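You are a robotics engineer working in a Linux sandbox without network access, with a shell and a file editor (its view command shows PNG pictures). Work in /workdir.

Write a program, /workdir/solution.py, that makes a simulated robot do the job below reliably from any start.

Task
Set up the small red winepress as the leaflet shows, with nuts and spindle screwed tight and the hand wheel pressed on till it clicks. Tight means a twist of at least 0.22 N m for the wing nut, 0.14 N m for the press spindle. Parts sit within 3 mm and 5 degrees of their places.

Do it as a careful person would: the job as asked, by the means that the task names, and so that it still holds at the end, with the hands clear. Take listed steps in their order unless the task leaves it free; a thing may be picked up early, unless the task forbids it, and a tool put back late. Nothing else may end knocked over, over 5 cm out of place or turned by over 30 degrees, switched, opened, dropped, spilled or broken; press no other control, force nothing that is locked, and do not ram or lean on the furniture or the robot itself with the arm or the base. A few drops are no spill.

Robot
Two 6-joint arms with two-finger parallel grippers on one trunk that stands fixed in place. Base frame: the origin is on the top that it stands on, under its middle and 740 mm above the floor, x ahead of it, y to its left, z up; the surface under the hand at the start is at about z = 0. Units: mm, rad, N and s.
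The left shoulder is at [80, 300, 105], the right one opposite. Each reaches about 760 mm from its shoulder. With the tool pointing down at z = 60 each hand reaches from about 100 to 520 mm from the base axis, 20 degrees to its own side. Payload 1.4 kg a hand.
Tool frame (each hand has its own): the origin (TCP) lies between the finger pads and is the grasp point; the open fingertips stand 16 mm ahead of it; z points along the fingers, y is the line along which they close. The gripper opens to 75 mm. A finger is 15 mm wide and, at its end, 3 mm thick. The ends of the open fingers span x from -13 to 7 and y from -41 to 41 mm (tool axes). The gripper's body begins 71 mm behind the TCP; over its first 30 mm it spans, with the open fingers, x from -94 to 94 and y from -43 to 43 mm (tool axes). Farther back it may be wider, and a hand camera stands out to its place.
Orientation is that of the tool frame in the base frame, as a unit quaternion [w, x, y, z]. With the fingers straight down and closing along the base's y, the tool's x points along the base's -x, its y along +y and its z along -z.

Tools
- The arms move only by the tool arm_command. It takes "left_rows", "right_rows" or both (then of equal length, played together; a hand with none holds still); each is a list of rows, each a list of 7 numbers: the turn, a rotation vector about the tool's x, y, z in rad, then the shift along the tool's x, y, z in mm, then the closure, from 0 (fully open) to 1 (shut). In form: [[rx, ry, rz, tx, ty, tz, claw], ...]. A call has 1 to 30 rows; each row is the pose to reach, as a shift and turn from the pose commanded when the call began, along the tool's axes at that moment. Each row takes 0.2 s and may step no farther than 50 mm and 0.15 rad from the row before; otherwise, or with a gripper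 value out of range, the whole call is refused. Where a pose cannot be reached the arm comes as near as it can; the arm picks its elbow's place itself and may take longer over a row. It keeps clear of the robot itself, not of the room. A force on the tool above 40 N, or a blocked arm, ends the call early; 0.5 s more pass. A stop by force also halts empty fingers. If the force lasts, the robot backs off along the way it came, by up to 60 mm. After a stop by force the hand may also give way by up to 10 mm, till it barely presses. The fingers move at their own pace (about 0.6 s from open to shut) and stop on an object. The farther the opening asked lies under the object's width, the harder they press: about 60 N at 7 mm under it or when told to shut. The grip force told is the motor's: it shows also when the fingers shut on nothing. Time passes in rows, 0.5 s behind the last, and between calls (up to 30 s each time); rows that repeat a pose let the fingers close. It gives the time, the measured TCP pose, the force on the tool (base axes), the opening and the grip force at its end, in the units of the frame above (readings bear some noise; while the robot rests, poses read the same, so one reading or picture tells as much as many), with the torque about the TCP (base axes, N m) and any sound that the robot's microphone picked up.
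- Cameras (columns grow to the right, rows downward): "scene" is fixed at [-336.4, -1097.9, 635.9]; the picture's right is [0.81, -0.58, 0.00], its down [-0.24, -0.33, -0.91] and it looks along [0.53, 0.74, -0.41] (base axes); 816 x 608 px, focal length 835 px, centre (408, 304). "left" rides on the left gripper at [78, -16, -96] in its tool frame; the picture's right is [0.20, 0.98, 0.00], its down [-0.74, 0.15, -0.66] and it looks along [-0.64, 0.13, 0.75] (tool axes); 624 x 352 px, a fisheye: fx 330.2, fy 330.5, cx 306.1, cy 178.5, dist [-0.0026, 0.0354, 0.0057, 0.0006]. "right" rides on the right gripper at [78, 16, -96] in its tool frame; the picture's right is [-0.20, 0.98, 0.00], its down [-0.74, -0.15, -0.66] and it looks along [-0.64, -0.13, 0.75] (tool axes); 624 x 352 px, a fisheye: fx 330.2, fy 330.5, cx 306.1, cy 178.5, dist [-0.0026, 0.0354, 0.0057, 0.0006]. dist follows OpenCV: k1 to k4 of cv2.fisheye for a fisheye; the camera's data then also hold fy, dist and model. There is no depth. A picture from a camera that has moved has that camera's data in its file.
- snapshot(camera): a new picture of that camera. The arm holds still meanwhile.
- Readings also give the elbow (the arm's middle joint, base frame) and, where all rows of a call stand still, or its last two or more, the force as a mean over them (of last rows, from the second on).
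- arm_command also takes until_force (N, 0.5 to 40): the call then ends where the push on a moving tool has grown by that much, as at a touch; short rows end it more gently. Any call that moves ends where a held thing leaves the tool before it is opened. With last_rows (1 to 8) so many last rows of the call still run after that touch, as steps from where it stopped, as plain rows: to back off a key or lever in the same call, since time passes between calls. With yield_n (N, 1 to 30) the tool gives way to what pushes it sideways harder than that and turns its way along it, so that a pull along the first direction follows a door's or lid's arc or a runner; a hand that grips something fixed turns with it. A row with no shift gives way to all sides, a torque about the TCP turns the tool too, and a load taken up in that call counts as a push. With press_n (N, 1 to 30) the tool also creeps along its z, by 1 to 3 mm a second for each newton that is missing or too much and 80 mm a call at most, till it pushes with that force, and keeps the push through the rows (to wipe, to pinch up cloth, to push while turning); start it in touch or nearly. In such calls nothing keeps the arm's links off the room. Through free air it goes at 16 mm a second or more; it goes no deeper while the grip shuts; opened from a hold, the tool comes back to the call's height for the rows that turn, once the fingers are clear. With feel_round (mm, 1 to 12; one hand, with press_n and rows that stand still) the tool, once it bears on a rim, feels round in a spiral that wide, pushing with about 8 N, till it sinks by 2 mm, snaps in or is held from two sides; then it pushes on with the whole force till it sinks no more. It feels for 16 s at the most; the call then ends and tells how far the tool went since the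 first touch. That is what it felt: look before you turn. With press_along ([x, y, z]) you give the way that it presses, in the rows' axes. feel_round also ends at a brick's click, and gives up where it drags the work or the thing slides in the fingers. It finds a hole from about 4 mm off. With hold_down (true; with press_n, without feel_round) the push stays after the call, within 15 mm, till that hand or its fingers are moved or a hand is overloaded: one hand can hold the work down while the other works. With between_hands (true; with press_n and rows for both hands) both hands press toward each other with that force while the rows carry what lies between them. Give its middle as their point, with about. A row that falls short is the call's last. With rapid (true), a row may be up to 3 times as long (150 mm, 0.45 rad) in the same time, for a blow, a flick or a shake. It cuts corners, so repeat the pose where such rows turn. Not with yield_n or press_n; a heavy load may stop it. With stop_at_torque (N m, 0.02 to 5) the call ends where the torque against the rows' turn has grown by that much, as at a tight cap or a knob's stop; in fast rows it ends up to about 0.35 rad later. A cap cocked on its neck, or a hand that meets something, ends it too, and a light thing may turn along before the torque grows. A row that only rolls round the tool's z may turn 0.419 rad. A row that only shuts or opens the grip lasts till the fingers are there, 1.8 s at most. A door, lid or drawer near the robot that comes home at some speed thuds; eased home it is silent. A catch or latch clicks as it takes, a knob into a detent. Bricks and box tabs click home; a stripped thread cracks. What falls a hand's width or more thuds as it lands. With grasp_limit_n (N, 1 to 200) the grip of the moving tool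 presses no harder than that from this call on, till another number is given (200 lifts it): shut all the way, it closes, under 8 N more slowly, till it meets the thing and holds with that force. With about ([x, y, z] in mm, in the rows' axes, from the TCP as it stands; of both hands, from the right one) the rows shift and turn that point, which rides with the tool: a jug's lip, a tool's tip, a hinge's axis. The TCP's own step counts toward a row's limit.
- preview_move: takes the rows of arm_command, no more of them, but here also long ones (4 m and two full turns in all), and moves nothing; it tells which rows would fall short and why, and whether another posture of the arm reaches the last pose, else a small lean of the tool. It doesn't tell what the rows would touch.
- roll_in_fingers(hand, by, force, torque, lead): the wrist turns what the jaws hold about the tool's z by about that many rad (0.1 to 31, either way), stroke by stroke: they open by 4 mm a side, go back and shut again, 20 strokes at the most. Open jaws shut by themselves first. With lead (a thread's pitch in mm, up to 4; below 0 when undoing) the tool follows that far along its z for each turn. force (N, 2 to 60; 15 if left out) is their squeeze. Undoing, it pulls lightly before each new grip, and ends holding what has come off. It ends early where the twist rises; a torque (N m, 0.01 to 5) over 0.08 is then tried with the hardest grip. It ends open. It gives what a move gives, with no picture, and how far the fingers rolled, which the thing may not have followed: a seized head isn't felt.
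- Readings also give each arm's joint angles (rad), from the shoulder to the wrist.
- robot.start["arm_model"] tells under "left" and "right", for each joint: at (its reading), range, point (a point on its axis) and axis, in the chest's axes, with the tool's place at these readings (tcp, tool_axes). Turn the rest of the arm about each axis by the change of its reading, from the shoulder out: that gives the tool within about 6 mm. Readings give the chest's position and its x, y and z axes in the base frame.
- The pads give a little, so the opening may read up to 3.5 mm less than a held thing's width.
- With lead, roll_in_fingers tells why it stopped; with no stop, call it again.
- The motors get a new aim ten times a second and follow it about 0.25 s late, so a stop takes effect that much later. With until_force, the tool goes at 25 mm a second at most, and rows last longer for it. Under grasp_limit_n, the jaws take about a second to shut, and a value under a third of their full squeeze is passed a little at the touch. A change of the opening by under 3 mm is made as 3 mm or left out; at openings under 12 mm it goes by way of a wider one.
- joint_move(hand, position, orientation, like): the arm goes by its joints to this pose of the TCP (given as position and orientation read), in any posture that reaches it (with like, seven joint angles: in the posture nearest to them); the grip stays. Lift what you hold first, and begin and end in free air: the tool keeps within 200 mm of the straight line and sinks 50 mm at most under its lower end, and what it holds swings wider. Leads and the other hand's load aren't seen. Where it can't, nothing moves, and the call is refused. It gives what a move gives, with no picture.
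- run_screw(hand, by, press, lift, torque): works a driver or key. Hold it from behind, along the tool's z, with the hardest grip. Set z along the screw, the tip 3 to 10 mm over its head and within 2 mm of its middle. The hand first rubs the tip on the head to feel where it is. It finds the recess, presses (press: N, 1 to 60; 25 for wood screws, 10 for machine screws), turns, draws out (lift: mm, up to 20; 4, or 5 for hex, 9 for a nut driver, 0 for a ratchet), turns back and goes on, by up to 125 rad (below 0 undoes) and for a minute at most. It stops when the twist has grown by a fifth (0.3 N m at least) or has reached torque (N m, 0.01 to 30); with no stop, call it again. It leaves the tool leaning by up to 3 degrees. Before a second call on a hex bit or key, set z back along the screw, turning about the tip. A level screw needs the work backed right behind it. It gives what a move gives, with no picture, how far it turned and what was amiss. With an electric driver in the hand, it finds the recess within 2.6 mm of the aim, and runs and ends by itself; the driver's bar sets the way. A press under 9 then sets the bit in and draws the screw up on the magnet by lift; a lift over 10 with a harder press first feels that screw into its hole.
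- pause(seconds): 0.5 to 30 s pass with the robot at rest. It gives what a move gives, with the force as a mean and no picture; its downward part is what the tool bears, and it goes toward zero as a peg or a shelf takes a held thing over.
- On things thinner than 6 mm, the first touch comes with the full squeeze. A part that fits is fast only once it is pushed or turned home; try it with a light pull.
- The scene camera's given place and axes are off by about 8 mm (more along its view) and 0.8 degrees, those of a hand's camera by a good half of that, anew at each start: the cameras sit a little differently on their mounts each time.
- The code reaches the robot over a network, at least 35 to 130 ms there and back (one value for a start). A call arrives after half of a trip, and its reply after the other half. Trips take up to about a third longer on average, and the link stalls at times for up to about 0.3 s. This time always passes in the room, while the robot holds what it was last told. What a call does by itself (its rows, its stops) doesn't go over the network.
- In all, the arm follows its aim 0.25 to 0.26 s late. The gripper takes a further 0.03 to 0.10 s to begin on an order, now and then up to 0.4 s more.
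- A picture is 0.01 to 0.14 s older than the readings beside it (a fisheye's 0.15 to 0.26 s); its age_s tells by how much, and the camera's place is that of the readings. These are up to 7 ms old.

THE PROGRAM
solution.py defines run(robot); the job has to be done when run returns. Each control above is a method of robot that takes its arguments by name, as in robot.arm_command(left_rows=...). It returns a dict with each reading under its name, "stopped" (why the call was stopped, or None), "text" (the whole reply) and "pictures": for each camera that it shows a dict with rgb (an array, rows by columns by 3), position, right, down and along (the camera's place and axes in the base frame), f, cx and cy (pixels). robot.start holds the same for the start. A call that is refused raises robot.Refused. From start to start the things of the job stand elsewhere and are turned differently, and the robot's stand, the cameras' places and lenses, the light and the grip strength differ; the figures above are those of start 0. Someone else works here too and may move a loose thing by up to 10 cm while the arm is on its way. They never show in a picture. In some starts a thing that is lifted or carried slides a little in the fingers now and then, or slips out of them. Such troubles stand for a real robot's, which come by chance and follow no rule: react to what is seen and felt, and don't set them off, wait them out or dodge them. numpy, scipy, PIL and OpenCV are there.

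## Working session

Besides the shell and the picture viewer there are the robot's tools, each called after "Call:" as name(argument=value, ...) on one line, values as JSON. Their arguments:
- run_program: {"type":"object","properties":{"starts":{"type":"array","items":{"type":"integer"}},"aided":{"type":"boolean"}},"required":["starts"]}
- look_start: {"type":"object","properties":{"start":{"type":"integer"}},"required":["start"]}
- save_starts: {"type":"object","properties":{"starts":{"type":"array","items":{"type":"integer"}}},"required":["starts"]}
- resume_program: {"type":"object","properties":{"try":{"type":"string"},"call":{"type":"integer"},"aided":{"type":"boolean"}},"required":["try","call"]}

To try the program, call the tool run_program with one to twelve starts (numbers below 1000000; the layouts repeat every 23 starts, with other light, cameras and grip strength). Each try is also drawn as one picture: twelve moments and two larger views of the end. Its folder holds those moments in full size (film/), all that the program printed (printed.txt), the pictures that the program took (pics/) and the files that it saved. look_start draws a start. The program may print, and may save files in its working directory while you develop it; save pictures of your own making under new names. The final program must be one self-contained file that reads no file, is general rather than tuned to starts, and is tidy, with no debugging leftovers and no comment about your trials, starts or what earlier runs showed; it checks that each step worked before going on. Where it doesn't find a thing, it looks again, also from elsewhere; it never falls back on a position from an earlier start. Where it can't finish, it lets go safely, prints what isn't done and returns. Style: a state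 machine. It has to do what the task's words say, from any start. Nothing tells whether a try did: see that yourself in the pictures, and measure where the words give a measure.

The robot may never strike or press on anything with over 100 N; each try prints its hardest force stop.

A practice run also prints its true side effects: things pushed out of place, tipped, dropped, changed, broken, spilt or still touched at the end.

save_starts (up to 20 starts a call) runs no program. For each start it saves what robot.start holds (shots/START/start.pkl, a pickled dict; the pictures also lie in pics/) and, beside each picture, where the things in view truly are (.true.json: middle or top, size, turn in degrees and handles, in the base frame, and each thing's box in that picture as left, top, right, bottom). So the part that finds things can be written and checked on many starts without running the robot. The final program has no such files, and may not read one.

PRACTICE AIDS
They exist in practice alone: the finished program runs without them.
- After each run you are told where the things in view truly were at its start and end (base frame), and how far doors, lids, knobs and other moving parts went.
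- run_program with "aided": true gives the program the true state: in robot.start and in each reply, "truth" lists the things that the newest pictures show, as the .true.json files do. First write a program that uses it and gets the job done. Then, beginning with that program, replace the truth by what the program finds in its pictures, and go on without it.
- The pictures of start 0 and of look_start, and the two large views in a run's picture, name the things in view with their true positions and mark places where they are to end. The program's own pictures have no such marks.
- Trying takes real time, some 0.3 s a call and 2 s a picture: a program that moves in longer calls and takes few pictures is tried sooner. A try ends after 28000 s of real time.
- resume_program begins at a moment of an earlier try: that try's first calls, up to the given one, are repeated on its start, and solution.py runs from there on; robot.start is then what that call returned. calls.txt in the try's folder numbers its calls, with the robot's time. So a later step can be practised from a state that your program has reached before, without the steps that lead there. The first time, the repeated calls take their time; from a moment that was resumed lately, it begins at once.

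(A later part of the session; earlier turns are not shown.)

```bash
cd /workdir; cat dev/cfg.json; ls runs | tail -20; wc -l src/*.py; ls -la solution.py; tail -5 solution.py
```

```text
{"patience": 9, "resume": {}, "drops": {}, "lab": [105, 106, 107, 108, 109, 110, 111, 112, 113, 114], "real": 5400, "labdrops": {"beaker": [1], "ring": [1], "parcel": [1], "stave": [1, 4, 7], "hoop": [1], "plunger": [1], "yoke": [1], "nut": [1, 3], "spindle": [1], "wheel": [1]}}021_start17
021_start2
021_start4
021_start5
021_start6
021_start8
022_start10
022_start11
022_start14
022_start18
022_start19
022_start20
022_start22
022_start5
022_start6
023_start6
024_start101
024_start102
024_start103
024_start104
   163 src/10_geometry.py
   253 src/20_shapes.py
   160 src/30_belief.py
   258 src/40_vision.py
   294 src/50_search.py
   203 src/60_arm.py
   260 src/70_scene.py
   145 src/75_paths.py
   160 src/78_parts.py
   248 src/80_plans.py
   340 src/85_hands.py
   300 src/90_job.py
  2784 total
-rw-r--r-- 1 agent agent 149303 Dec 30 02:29 solution.py
            ims.append(im)
        cv2.imwrite(f'ld/{REC.n:04d}.jpg', np.hstack(ims), [cv2.IMWRITE_JPEG_QUALITY, 92])
    return L
Scene.leads = _leads2
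_wrap(Scene, 'accept', lambda s, r, t, g: s.searching and log(' accepted', t.kind, t.middle, 'z axis', t.pose[:3, 2]))
```

Call:
run_program(starts=[105,106,107,108,109,110,111,112,113,114], aided=true)

```text
start 105: the program ran to its end; ended at 3626 s after 1378 calls; force stops 0; side effects: none; picture: runs/025_start105/film.png
truly, at the start (base frame, mm): juice beaker middle [250.0, 25.0, 20.0], turned -101.0 degrees; stave ring middle [549.0, 546.0, 11.0], turned -79.0 degrees; oak stave middle [307.0, 569.0, 51.0], turned -93.0 degrees; oak stave middle [305.0, 526.0, 51.0], turned -93.0 degrees; oak stave middle [303.0, 483.0, 51.0], turned -93.0 degrees; oak stave middle [300.0, 440.0, 51.0], turned -93.0 degrees; oak stave middle [365.0, 566.0, 51.0], turned -93.0 degrees; oak stave middle [363.0, 523.0, 51.0], turned -93.0 degrees; oak stave middle [360.0, 480.0, 51.0], turned -93.0 degrees; oak stave middle [358.0, 437.0, 51.0], turned -93.0 degrees; basket hoop middle [645.0, 704.0, 9.0], turned -71.0 degrees; pomace parcel middle [490.0, 188.0, 18.0], turned 61.0 degrees; oak plunger middle [475.0, 17.0, 33.0], turned -94.0 degrees; press yoke middle [150.0, 422.0, 7.0], turned 81.0 degrees; wing nut middle [490.0, -157.0, 9.0], turned 118.0 degrees; wing nut middle [155.0, -95.0, 9.0], turned -90.0 degrees
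truly, at the end (base frame, mm): juice beaker middle [264.0, 149.0, 27.0], turned -85.0 degrees; stave ring middle [353.0, 240.0, 67.0], turned -136.0 degrees; oak stave middle [436.0, 494.0, 6.0], turned -86.0 degrees; oak stave middle [399.0, 239.0, 101.0], turned 179.0 degrees; oak stave middle [319.0, 208.0, 101.0], turned -137.0 degrees; oak stave middle [320.0, 274.0, 101.0], turned -46.0 degrees; oak stave middle [430.0, 537.0, 13.0], turned 81.0 degrees; oak stave middle [305.0, 241.0, 101.0], turned 178.0 degrees; oak stave middle [351.0, 193.0, 101.0], turned -91.0 degrees; oak stave middle [385.0, 206.0, 101.0], turned -46.0 degrees; basket hoop middle [350.0, 241.0, 141.0], turned -136.0 degrees; pomace parcel middle [354.0, 240.0, 79.0], turned -1.0 degrees; oak plunger middle [351.0, 239.0, 130.0], turned 43.0 degrees; press yoke middle [211.0, 435.0, 7.0], turned 74.0 degrees; wing nut middle [490.0, -157.0, 9.0], turned 118.0 degrees; wing nut middle [155.0, -95.0, 9.0], turned -90.0 degrees
[68] INSERT: dropped on purpose
[86] INSERT: dropped on purpose
[175] INSERT: dropped on purpose
[238] INSERT: dropped on purpose
[317] INSERT: dropped on purpose
[466] INSERT: dropped on purpose
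[595] DRAG: the left arm is held back
[602] DRAG: the left arm is held back
[608] DRAG: the left arm is held back
[614] DRAG: the left arm is held back
[620] DRAG: the left arm is held back
[620] GAVE UP stave
[965] GAVE UP stave
[1003] INSERT: dropped on purpose
[1065] INSERT: dropped on purpose
[1128] INSERT: dropped on purpose
[1376] GAVE UP yoke
[1378] left ['yoke', 'nut', 'spindle', 'wheel']
[1378] calls 1378 t 3626 real 4997 cpu 1066

start 106: the program ran to its end; ended at 1094 s after 430 calls; force stops 0; side effects: none; picture: runs/025_start106/film.png
truly, at the start (base frame, mm): juice beaker middle [491.0, 193.0, 20.0], turned -49.0 degrees; stave ring middle [528.0, 546.0, 11.0], turned -177.0 degrees; oak stave middle [249.0, 629.0, 51.0], turned -110.0 degrees; oak stave middle [234.0, 589.0, 51.0], turned -110.0 degrees; oak stave middle [219.0, 549.0, 51.0], turned -110.0 degrees; oak stave middle [204.0, 508.0, 51.0], turned -110.0 degrees; oak stave middle [304.0, 609.0, 51.0], turned -110.0 degrees; oak stave middle [289.0, 569.0, 51.0], turned -110.0 degrees; oak stave middle [274.0, 528.0, 51.0], turned -110.0 degrees; oak stave middle [259.0, 488.0, 51.0], turned -110.0 degrees; basket hoop middle [523.0, 718.0, 9.0], turned -151.0 degrees; pomace parcel middle [482.0, -104.0, 18.0], turned 21.0 degrees; oak plunger middle [119.0, 64.0, 33.0], turned -95.0 degrees; press yoke middle [475.0, 352.0, 7.0], turned -95.0 degrees; wing nut middle [667.0, -35.0, 9.0], turned 78.0 degrees; wing nut middle [602.0, -63.0, 9.0], turned -161.0 degrees
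truly, at the end (base frame, mm): juice beaker middle [263.0, 150.0, 27.0], turned -32.0 degrees; stave ring middle [526.0, 427.0, 20.0], turned 141.0 degrees; oak stave middle [249.0, 629.0, 51.0], turned -110.0 degrees; oak stave middle [234.0, 589.0, 51.0], turned -110.0 degrees; oak stave middle [219.0, 549.0, 51.0], turned -110.0 degrees; oak stave middle [204.0, 508.0, 51.0], turned -110.0 degrees; oak stave middle [304.0, 609.0, 51.0], turned -110.0 degrees; basket hoop middle [523.0, 718.0, 9.0], turned -151.0 degrees; pomace parcel middle [482.0, -104.0, 18.0], turned 21.0 degrees; oak plunger middle [119.0, 64.0, 33.0], turned -95.0 degrees; press yoke middle [473.0, 352.0, 7.0], turned -93.0 degrees; wing nut middle [667.0, -35.0, 9.0], turned 78.0 degrees; wing nut middle [602.0, -63.0, 9.0], turned -161.0 degrees; press spindle middle [496.0, 43.0, 12.0], turned 165.0 degrees; hand wheel middle [318.0, 35.0, 7.0], turned 8.0 degrees; cone disc middle [298.0, -450.0, 9.0], turned -90.0 degrees
[57] INSERT: dropped on purpose
[163] INSERT: dropped on purpose
[327] The ring seems to be out of reach.
[427] The ring seems to be out of reach.
[428] GAVE UP ring
[430] left ['ring', 'parcel', 'stave', 'hoop', 'plunger', 'yoke', 'nut', 'spindle', 'wheel']
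[430] calls 430 t 1094 real 1580 cpu 249

start 107: the program ran to its end; ended at 4494 s after 1774 calls; force stops 0; side effects: none; picture: runs/025_start107/film.png
truly, at the start (base frame, mm): juice beaker middle [133.0, 114.0, 20.0], turned 43.0 degrees; stave ring middle [493.0, 540.0, 11.0], turned -111.0 degrees; oak stave middle [295.0, 633.0, 51.0], turned -89.0 degrees; oak stave middle [295.0, 590.0, 51.0], turned -89.0 degrees; oak stave middle [295.0, 547.0, 51.0], turned -89.0 degrees; oak stave middle [296.0, 504.0, 51.0], turned -89.0 degrees; oak stave middle [353.0, 634.0, 51.0], turned -89.0 degrees; oak stave middle [353.0, 591.0, 51.0], turned -89.0 degrees; oak stave middle [353.0, 548.0, 51.0], turned -89.0 degrees; oak stave middle [354.0, 505.0, 51.0], turned -89.0 degrees; basket hoop middle [513.0, 734.0, 9.0], turned -39.0 degrees; pomace parcel middle [172.0, -35.0, 18.0], turned 89.0 degrees; oak plunger middle [294.0, -77.0, 33.0], turned -172.0 degrees; press yoke middle [170.0, 525.0, 7.0], turned 130.0 degrees; wing nut middle [471.0, 138.0, 9.0], turned 138.0 degrees; wing nut middle [285.0, 18.0, 9.0], turned 167.0 degrees
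truly, at the end (base frame, mm): juice beaker middle [156.0, 123.0, 20.0], turned 30.0 degrees; stave ring middle [353.0, 240.0, 67.0], turned -180.0 degrees; oak stave middle [386.0, 206.0, 101.0], turned -45.0 degrees; oak stave middle [352.0, 287.0, 101.0], turned -90.0 degrees; oak stave middle [388.0, 342.0, 13.0], turned 173.0 degrees; oak stave middle [399.0, 240.0, 101.0], turned -180.0 degrees; oak stave middle [319.0, 273.0, 101.0], turned -45.0 degrees; oak stave middle [274.0, 427.0, 6.0], turned -157.0 degrees; oak stave middle [385.0, 273.0, 101.0], turned -135.0 degrees; oak stave middle [305.0, 240.0, 101.0], turned 180.0 degrees; basket hoop middle [350.0, 238.0, 141.0], turned -45.0 degrees; pomace parcel middle [353.0, 240.0, 79.0], turned 95.0 degrees; oak plunger middle [353.0, 240.0, 130.0], turned 140.0 degrees; press yoke middle [244.0, 118.0, 14.0], turned -46.0 degrees; wing nut middle [471.0, 138.0, 9.0], turned 138.0 degrees; wing nut middle [263.0, -14.0, 8.0], turned 73.0 degrees
[57] INSERT: dropped on purpose
[313] GAVE UP beaker
[330] INSERT: dropped on purpose
[393] INSERT: dropped on purpose
[460] INSERT: dropped on purpose
[620] INSERT: dropped on purpose
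[776] INSERT: dropped on purpose
[1132] The stave seems to be out of reach.
[1149] The stave seems to be out of reach.
[1250] GAVE UP stave
[1456] DRAG: the left arm is held back
[1458] GAVE UP stave
[1471] INSERT: dropped on purpose
[1531] INSERT: dropped on purpose
[1614] INSERT: dropped on purpose
[1685] SWEEP: the right arm stopped short: out of reach
[1774] left ['yoke', 'nut', 'spindle', 'wheel']
[1774] calls 1774 t 4494 real 5635 cpu 1149

start 108: the program ran to its end; ended at 4262 s after 1675 calls; force stops 0; side effects: none; picture: runs/025_start108/film.png
truly, at the start (base frame, mm): juice beaker middle [329.0, -485.0, 20.0], turned -87.0 degrees; stave ring middle [541.0, 201.0, 11.0], turned 173.0 degrees; oak stave middle [200.0, 285.0, 51.0], turned -65.0 degrees; oak stave middle [218.0, 246.0, 51.0], turned -65.0 degrees; oak stave middle [236.0, 207.0, 51.0], turned -65.0 degrees; oak stave middle [253.0, 309.0, 51.0], turned -65.0 degrees; oak stave middle [271.0, 270.0, 51.0], turned -65.0 degrees; oak stave middle [289.0, 231.0, 51.0], turned -65.0 degrees; oak stave middle [307.0, 192.0, 51.0], turned -65.0 degrees; basket hoop middle [429.0, 361.0, 9.0], turned -68.0 degrees; pomace parcel middle [223.0, -400.0, 18.0], turned -9.0 degrees; oak plunger middle [229.0, -307.0, 33.0], turned -172.0 degrees; press yoke middle [217.0, 85.0, 7.0], turned 6.0 degrees; wing nut middle [425.0, -209.0, 9.0], turned 65.0 degrees; wing nut middle [438.0, -492.0, 9.0], turned -27.0 degrees; press spindle middle [483.0, -383.0, 12.0], turned -93.0 degrees
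truly, at the end (base frame, mm): stave ring middle [303.0, -110.0, 67.0], turned 180.0 degrees; oak stave middle [336.0, -144.0, 101.0], turned -45.0 degrees; oak stave middle [169.0, 121.0, 21.0], turned -41.0 degrees; oak stave middle [350.0, -110.0, 101.0], turned 0.0 degrees; oak stave middle [336.0, -77.0, 101.0], turned -135.0 degrees; oak stave middle [303.0, -157.0, 101.0], turned -90.0 degrees; oak stave middle [288.0, 235.0, 51.0], turned -65.0 degrees; oak stave middle [304.0, 111.0, 19.0], turned 96.0 degrees; basket hoop middle [429.0, 361.0, 9.0], turned -68.0 degrees; pomace parcel middle [335.0, -320.0, 18.0], turned 28.0 degrees; oak plunger middle [229.0, -307.0, 33.0], turned -172.0 degrees; press yoke middle [217.0, 85.0, 7.0], turned 6.0 degrees; wing nut middle [425.0, -209.0, 9.0], turned 65.0 degrees; wing nut middle [438.0, -492.0, 9.0], turned -27.0 degrees; press spindle middle [483.0, -383.0, 12.0], turned -93.0 degrees; hand wheel middle [399.0, -302.0, 7.0], turned -96.0 degrees
[78] INSERT: dropped on purpose
[307] GAVE UP beaker
[320] INSERT: dropped on purpose
[376] INSERT: dropped on purpose
[592] GAVE UP parcel
[605] INSERT: dropped on purpose
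[707] INSERT: dropped on purpose
[1081] INSERT: dropped on purpose
[1543] GAVE UP stave
[1675] left ['stave', 'hoop', 'plunger', 'yoke', 'nut', 'spindle', 'wheel']
[1675] calls 1675 t 4262 real 5500 cpu 1154

start 109: the program ran to its end; ended at 4692 s after 1878 calls; force stops 0; side effects: none; picture: runs/025_start109/film.png
truly, at the start (base frame, mm): juice beaker middle [158.0, -212.0, 20.0], turned 173.0 degrees; stave ring middle [451.0, 184.0, 11.0], turned -66.0 degrees; oak stave middle [170.0, 267.0, 51.0], turned -55.0 degrees; oak stave middle [195.0, 231.0, 51.0], turned -55.0 degrees; oak stave middle [219.0, 196.0, 51.0], turned -55.0 degrees; oak stave middle [244.0, 161.0, 51.0], turned -55.0 degrees; oak stave middle [218.0, 300.0, 51.0], turned -55.0 degrees; oak stave middle [243.0, 264.0, 51.0], turned -55.0 degrees; oak stave middle [267.0, 229.0, 51.0], turned -55.0 degrees; oak stave middle [292.0, 194.0, 51.0], turned -55.0 degrees; basket hoop middle [501.0, 359.0, 9.0], turned -152.0 degrees; pomace parcel middle [232.0, -397.0, 18.0], turned 19.0 degrees; oak plunger middle [518.0, -508.0, 33.0], turned 80.0 degrees; press yoke middle [217.0, 58.0, 7.0], turned 3.0 degrees; wing nut middle [491.0, -126.0, 9.0], turned 159.0 degrees; wing nut middle [459.0, -375.0, 9.0], turned 60.0 degrees
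truly, at the end (base frame, mm): juice beaker middle [175.0, -190.0, 20.0], turned 154.0 degrees; stave ring middle [353.0, -110.0, 67.0], turned -134.0 degrees; oak stave middle [181.0, 261.0, 51.0], turned -59.0 degrees; oak stave middle [387.0, -143.0, 101.0], turned -44.0 degrees; oak stave middle [401.0, -109.0, 101.0], turned 1.0 degrees; oak stave middle [320.0, -77.0, 101.0], turned -44.0 degrees; oak stave middle [321.0, -143.0, 101.0], turned 46.0 degrees; oak stave middle [354.0, -157.0, 101.0], turned -89.0 degrees; oak stave middle [353.0, -63.0, 101.0], turned 91.0 degrees; oak stave middle [386.0, -76.0, 101.0], turned -134.0 degrees; basket hoop middle [356.0, -109.0, 141.0], turned 93.0 degrees; pomace parcel middle [304.0, -374.0, 18.0], turned 38.0 degrees; oak plunger middle [353.0, -109.0, 94.0], turned 150.0 degrees; press yoke middle [217.0, 58.0, 7.0], turned 3.0 degrees; wing nut middle [491.0, -126.0, 9.0], turned 159.0 degrees; wing nut middle [459.0, -375.0, 9.0], turned 60.0 degrees
[57] INSERT: dropped on purpose
[364] FETCH: the right arm stopped short: out of reach
[370] GAVE UP beaker
[405] INSERT: dropped on purpose
[465] INSERT: dropped on purpose
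[703] GAVE UP parcel
[720] INSERT: dropped on purpose
[815] INSERT: dropped on purpose
[923] INSERT: dropped on purpose
[1421] SWEEP: the left arm stopped short: out of reach
[1643] GAVE UP stave
[1656] INSERT: dropped on purpose
[1704] FETCH: the right arm is held back
[1717] INSERT: dropped on purpose
[1778] CHECK: the plunger is 10.0 mm beside its seat, -4.1 mm above it and leans by 13 degrees
[1878] left ['plunger', 'yoke', 'nut', 'spindle', 'wheel']
[1878] calls 1878 t 4692 real 5608 cpu 982

start 110: the program ran to its end; ended at 4678 s after 1928 calls; force stops 0; side effects: none; picture: runs/025_start110/film.png
truly, at the start (base frame, mm): juice beaker middle [210.0, -317.0, 20.0], turned 56.0 degrees; stave ring middle [479.0, 197.0, 11.0], turned -88.0 degrees; oak stave middle [167.0, 285.0, 51.0], turned -56.0 degrees; oak stave middle [191.0, 250.0, 51.0], turned -56.0 degrees; oak stave middle [215.0, 214.0, 51.0], turned -56.0 degrees; oak stave middle [239.0, 178.0, 51.0], turned -56.0 degrees; oak stave middle [216.0, 318.0, 51.0], turned -56.0 degrees; oak stave middle [240.0, 282.0, 51.0], turned -56.0 degrees; oak stave middle [263.0, 246.0, 51.0], turned -56.0 degrees; oak stave middle [287.0, 210.0, 51.0], turned -56.0 degrees; basket hoop middle [556.0, 352.0, 9.0], turned -48.0 degrees; pomace parcel middle [546.0, -515.0, 18.0], turned 158.0 degrees; oak plunger middle [220.0, -475.0, 33.0], turned 83.0 degrees; press yoke middle [374.0, 41.0, 7.0], turned 178.0 degrees; wing nut middle [312.0, -278.0, 9.0], turned 116.0 degrees; wing nut middle [491.0, -129.0, 9.0], turned -163.0 degrees
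truly, at the end (base frame, mm): juice beaker middle [217.0, -359.0, 20.0], turned 139.0 degrees; stave ring middle [353.0, -110.0, 67.0], turned -45.0 degrees; oak stave middle [172.0, 276.0, 51.0], turned -59.0 degrees; oak stave middle [176.0, 159.0, 27.0], turned -88.0 degrees; oak stave middle [221.0, 306.0, 51.0], turned -59.0 degrees; oak stave middle [244.0, 269.0, 51.0], turned -59.0 degrees; oak stave middle [386.0, -144.0, 101.0], turned -45.0 degrees; oak stave middle [302.0, -346.0, 6.0], turned 18.0 degrees; basket hoop middle [556.0, 352.0, 9.0], turned -48.0 degrees; pomace parcel middle [353.0, -111.0, 79.0], turned -133.0 degrees; oak plunger middle [220.0, -475.0, 33.0], turned 83.0 degrees; press yoke middle [374.0, 41.0, 7.0], turned 178.0 degrees; wing nut middle [312.0, -278.0, 9.0], turned 116.0 degrees; wing nut middle [491.0, -129.0, 9.0], turned -163.0 degrees; press spindle middle [496.0, -220.0, 12.0], turned 129.0 degrees; hand wheel middle [493.0, -311.0, 7.0], turned -71.0 degrees
[57] INSERT: dropped on purpose
[312] GAVE UP beaker
[324] INSERT: dropped on purpose
[379] INSERT: dropped on purpose
[448] INSERT: dropped on purpose
[558] INSERT: dropped on purpose
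[1027] GAVE UP stave
[1227] GAVE UP stave
[1518] GAVE UP stave
[1764] GAVE UP stave
[1928] left ['stave', 'hoop', 'plunger', 'yoke', 'nut', 'spindle', 'wheel']
[1928] calls 1928 t 4678 real 5435 cpu 981

start 111: the program ran to its end; ended at 4426 s after 1773 calls; force stops 0; side effects: none; picture: runs/025_start111/film.png
truly, at the start (base frame, mm): juice beaker middle [176.0, -402.0, 20.0], turned 162.0 degrees; stave ring middle [516.0, 152.0, 11.0], turned -84.0 degrees; oak stave middle [289.0, 273.0, 51.0], turned -85.0 degrees; oak stave middle [292.0, 230.0, 51.0], turned -85.0 degrees; oak stave middle [296.0, 187.0, 51.0], turned -85.0 degrees; oak stave middle [299.0, 144.0, 51.0], turned -85.0 degrees; oak stave middle [347.0, 277.0, 51.0], turned -85.0 degrees; oak stave middle [350.0, 234.0, 51.0], turned -85.0 degrees; oak stave middle [353.0, 191.0, 51.0], turned -85.0 degrees; oak stave middle [357.0, 148.0, 51.0], turned -85.0 degrees; basket hoop middle [503.0, 293.0, 9.0], turned -92.0 degrees; pomace parcel middle [491.0, -247.0, 18.0], turned -159.0 degrees; oak plunger middle [363.0, -347.0, 33.0], turned -82.0 degrees; press yoke middle [160.0, 61.0, 7.0], turned 17.0 degrees; wing nut middle [278.0, -394.0, 9.0], turned 165.0 degrees; wing nut middle [253.0, -466.0, 9.0], turned -172.0 degrees
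truly, at the end (base frame, mm): juice beaker middle [269.0, -357.0, 20.0], turned -169.0 degrees; stave ring middle [353.0, -160.0, 67.0], turned 179.0 degrees; oak stave middle [319.0, -193.0, 101.0], turned -136.0 degrees; oak stave middle [352.0, -207.0, 101.0], turned -91.0 degrees; oak stave middle [307.0, -160.0, 101.0], turned 180.0 degrees; oak stave middle [157.0, -163.0, 6.0], turned -141.0 degrees; oak stave middle [160.0, -92.0, 12.0], turned -161.0 degrees; oak stave middle [386.0, -194.0, 101.0], turned 134.0 degrees; oak stave middle [386.0, -127.0, 101.0], turned -136.0 degrees; oak stave middle [399.0, -161.0, 101.0], turned -1.0 degrees; basket hoop middle [350.0, -160.0, 141.0], turned 179.0 degrees; pomace parcel middle [352.0, -161.0, 79.0], turned -9.0 degrees; oak plunger middle [363.0, -347.0, 33.0], turned -82.0 degrees; press yoke middle [160.0, 61.0, 7.0], turned 17.0 degrees; wing nut middle [283.0, -398.0, 8.0], turned -176.0 degrees; wing nut middle [253.0, -466.0, 9.0], turned -172.0 degrees
[57] INSERT: dropped on purpose
[336] GAVE UP beaker
[349] INSERT: dropped on purpose
[353] SEARCH: the left arm stopped short: out of reach
[408] INSERT: dropped on purpose
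[463] INSERT: dropped on purpose
[550] INSERT: dropped on purpose
[661] INSERT: dropped on purpose
[1378] GAVE UP stave
[1687] GAVE UP stave
[1698] INSERT: dropped on purpose
[1773] FINISH: the left arm is held back
[1773] left ['plunger', 'yoke', 'nut', 'spindle', 'wheel']
[1773] calls 1773 t 4426 real 5410 cpu 967

start 112: the program ran to its end; ended at 3994 s after 1610 calls; force stops 0; side effects: none; picture: runs/025_start112/film.png
truly, at the start (base frame, mm): juice beaker middle [219.0, -308.0, 20.0], turned -140.0 degrees; stave ring middle [484.0, 189.0, 11.0], turned -96.0 degrees; oak stave middle [248.0, 269.0, 51.0], turned -79.0 degrees; oak stave middle [256.0, 227.0, 51.0], turned -79.0 degrees; oak stave middle [264.0, 185.0, 51.0], turned -79.0 degrees; oak stave middle [272.0, 142.0, 51.0], turned -79.0 degrees; oak stave middle [305.0, 280.0, 51.0], turned -79.0 degrees; oak stave middle [313.0, 238.0, 51.0], turned -79.0 degrees; oak stave middle [321.0, 196.0, 51.0], turned -79.0 degrees; oak stave middle [329.0, 154.0, 51.0], turned -79.0 degrees; basket hoop middle [454.0, 342.0, 9.0], turned 92.0 degrees; pomace parcel middle [171.0, -418.0, 18.0], turned -51.0 degrees; oak plunger middle [505.0, -477.0, 33.0], turned -44.0 degrees; press yoke middle [291.0, 65.0, 7.0], turned -3.0 degrees; wing nut middle [404.0, -497.0, 9.0], turned -86.0 degrees; wing nut middle [446.0, -38.0, 9.0], turned 56.0 degrees
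truly, at the end (base frame, mm): juice beaker middle [264.0, -299.0, 25.0], turned -109.0 degrees; stave ring middle [303.0, -110.0, 67.0], turned -135.0 degrees; oak stave middle [269.0, -143.0, 101.0], turned -135.0 degrees; oak stave middle [218.0, 142.0, 6.0], turned 17.0 degrees; oak stave middle [164.0, 84.0, 6.0], turned -20.0 degrees; oak stave middle [255.0, 393.0, 6.0], turned -98.0 degrees; oak stave middle [336.0, -76.0, 101.0], turned -135.0 degrees; oak stave middle [302.0, -157.0, 101.0], turned -90.0 degrees; oak stave middle [336.0, -144.0, 101.0], turned -45.0 degrees; oak stave middle [350.0, -110.0, 101.0], turned 0.0 degrees; basket hoop middle [454.0, 342.0, 9.0], turned 92.0 degrees; pomace parcel middle [274.0, -396.0, 29.0], turned -87.0 degrees; oak plunger middle [505.0, -477.0, 33.0], turned -44.0 degrees; press yoke middle [291.0, 65.0, 7.0], turned -3.0 degrees; wing nut middle [404.0, -497.0, 9.0], turned -86.0 degrees; wing nut middle [446.0, -38.0, 9.0], turned 56.0 degrees
[57] INSERT: dropped on purpose
[273] The beaker seems to be out of reach.
[274] GAVE UP beaker
[287] INSERT: dropped on purpose
[342] INSERT: dropped on purpose
[529] STOPPED 529 arm_command stopped in row 8 (right hand): the arm was blocked (upper arm on something outside); the commanded pose is now the measured one
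[529] SEARCH: the right arm stopped short: stopped in row 8 (right hand): the arm was blocked (upper arm on something outside); the commanded pose is now the measured one
[560] GAVE UP parcel
[573] INSERT: dropped on purpose
[691] INSERT: dropped on purpose
[860] INSERT: dropped on purpose
[1188] GAVE UP stave
[1400] GAVE UP stave
[1610] left ['stave', 'hoop', 'plunger', 'yoke', 'nut', 'spindle', 'wheel']
[1610] calls 1610 t 3994 real 5507 cpu 1288

start 113: the program ran to its end; ended at 931 s after 365 calls; force stops 0; side effects: none; picture: runs/025_start113/film.png
truly, at the start (base frame, mm): juice beaker middle [498.0, -231.0, 20.0], turned 143.0 degrees; stave ring middle [136.0, -51.0, 11.0], turned 178.0 degrees; oak stave middle [255.0, 282.0, 51.0], turned -92.0 degrees; oak stave middle [253.0, 239.0, 51.0], turned -92.0 degrees; oak stave middle [252.0, 197.0, 51.0], turned -92.0 degrees; oak stave middle [250.0, 154.0, 51.0], turned -92.0 degrees; oak stave middle [313.0, 280.0, 51.0], turned -92.0 degrees; oak stave middle [311.0, 237.0, 51.0], turned -92.0 degrees; oak stave middle [310.0, 194.0, 51.0], turned -92.0 degrees; oak stave middle [308.0, 151.0, 51.0], turned -92.0 degrees; basket hoop middle [555.0, 162.0, 9.0], turned -123.0 degrees; pomace parcel middle [174.0, -362.0, 18.0], turned -114.0 degrees; oak plunger middle [369.0, -359.0, 33.0], turned -126.0 degrees; press yoke middle [412.0, 12.0, 7.0], turned -170.0 degrees; wing nut middle [468.0, -562.0, 9.0], turned -7.0 degrees; wing nut middle [209.0, -458.0, 9.0], turned -30.0 degrees
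truly, at the end (base frame, mm): juice beaker middle [263.0, -250.0, 27.0], turned -152.0 degrees; stave ring middle [175.0, -46.0, 15.0], turned 172.0 degrees; oak stave middle [255.0, 282.0, 51.0], turned -92.0 degrees; oak stave middle [250.0, 154.0, 51.0], turned -92.0 degrees; oak stave middle [313.0, 280.0, 51.0], turned -92.0 degrees; oak stave middle [308.0, 151.0, 51.0], turned -92.0 degrees; basket hoop middle [555.0, 162.0, 9.0], turned -123.0 degrees; pomace parcel middle [174.0, -362.0, 18.0], turned -114.0 degrees; oak plunger middle [358.0, -363.0, 33.0], turned -119.0 degrees; press yoke middle [412.0, 12.0, 7.0], turned -170.0 degrees; wing nut middle [468.0, -562.0, 9.0], turned -7.0 degrees; wing nut middle [209.0, -458.0, 9.0], turned -30.0 degrees; press spindle middle [576.0, -433.0, 12.0], turned 139.0 degrees; hand wheel middle [490.0, -405.0, 7.0], turned 10.0 degrees; screw holder middle [393.0, -460.0, 17.0], turned -90.0 degrees; stave holder middle [281.0, 217.0, 13.0], turned -92.0 degrees
[80] INSERT: dropped on purpose
[157] INSERT: dropped on purpose
[364] GAVE UP ring
[365] left ['ring', 'parcel', 'stave', 'hoop', 'plunger', 'yoke', 'nut', 'spindle', 'wheel']
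[365] calls 365 t 931 real 1418 cpu 242

start 114: the program ran to its end; ended at 4347 s after 1711 calls; force stops 0; side effects: sp rest was pushed out of place; picture: runs/025_start114/film.png
truly, at the start (base frame, mm): juice beaker middle [311.0, -428.0, 20.0], turned 78.0 degrees; stave ring middle [462.0, 195.0, 11.0], turned 40.0 degrees; oak stave middle [257.0, 318.0, 51.0], turned -88.0 degrees; oak stave middle [259.0, 275.0, 51.0], turned -88.0 degrees; oak stave middle [260.0, 232.0, 51.0], turned -88.0 degrees; oak stave middle [262.0, 189.0, 51.0], turned -88.0 degrees; oak stave middle [315.0, 320.0, 51.0], turned -88.0 degrees; oak stave middle [317.0, 277.0, 51.0], turned -88.0 degrees; oak stave middle [318.0, 234.0, 51.0], turned -88.0 degrees; oak stave middle [320.0, 191.0, 51.0], turned -88.0 degrees; basket hoop middle [611.0, 366.0, 9.0], turned -100.0 degrees; pomace parcel middle [335.0, -322.0, 18.0], turned 101.0 degrees; oak plunger middle [539.0, -503.0, 33.0], turned -25.0 degrees; press yoke middle [138.0, 97.0, 7.0], turned -127.0 degrees; wing nut middle [468.0, -224.0, 9.0], turned 89.0 degrees; wing nut middle [187.0, -266.0, 9.0], turned 132.0 degrees
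truly, at the end (base frame, mm): juice beaker middle [223.0, -349.0, 25.0], turned 6.0 degrees; stave ring middle [353.0, -110.0, 67.0], turned 45.0 degrees; oak stave middle [236.0, 221.0, 51.0], turned -77.0 degrees; oak stave middle [195.0, 164.0, 27.0], turned 13.0 degrees; oak stave middle [273.0, 133.0, 6.0], turned -177.0 degrees; oak stave middle [386.0, -77.0, 101.0], turned -135.0 degrees; basket hoop middle [611.0, 366.0, 9.0], turned -100.0 degrees; pomace parcel middle [352.0, -108.0, 79.0], turned 121.0 degrees; oak plunger middle [539.0, -503.0, 33.0], turned -25.0 degrees; press yoke middle [138.0, 97.0, 7.0], turned -127.0 degrees; wing nut middle [468.0, -224.0, 9.0], turned 89.0 degrees; wing nut middle [187.0, -266.0, 9.0], turned 132.0 degrees; press spindle middle [470.0, -360.0, 17.0], turned -13.0 degrees; hand wheel middle [465.0, -298.0, 7.0], turned -104.0 degrees; screw holder middle [394.0, -410.0, 17.0], turned -89.0 degrees; stave holder middle [258.0, 252.0, 13.0], turned -77.0 degrees
[57] INSERT: dropped on purpose
[310] GAVE UP beaker
[324] INSERT: dropped on purpose
[384] INSERT: dropped on purpose
[443] INSERT: dropped on purpose
[786] FETCH: the left arm is held back
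[789] FETCH: the left arm is held back
[796] GAVE UP stave
[927] INSERT: dropped on purpose
[1102] FETCH: the left arm stopped short: out of reach
[1103] RECOVER: the left arm stopped short: out of reach
[1104] RECOVER: the left arm stopped short: out of reach
[1105] RECOVER: the left arm stopped short: out of reach
[1105] GAVE UP stave
[1338] FETCH: the right arm is held back
[1711] left ['stave', 'hoop', 'plunger', 'yoke', 'nut', 'spindle', 'wheel']
[1711] calls 1711 t 4347 real 5510 cpu 1182
```

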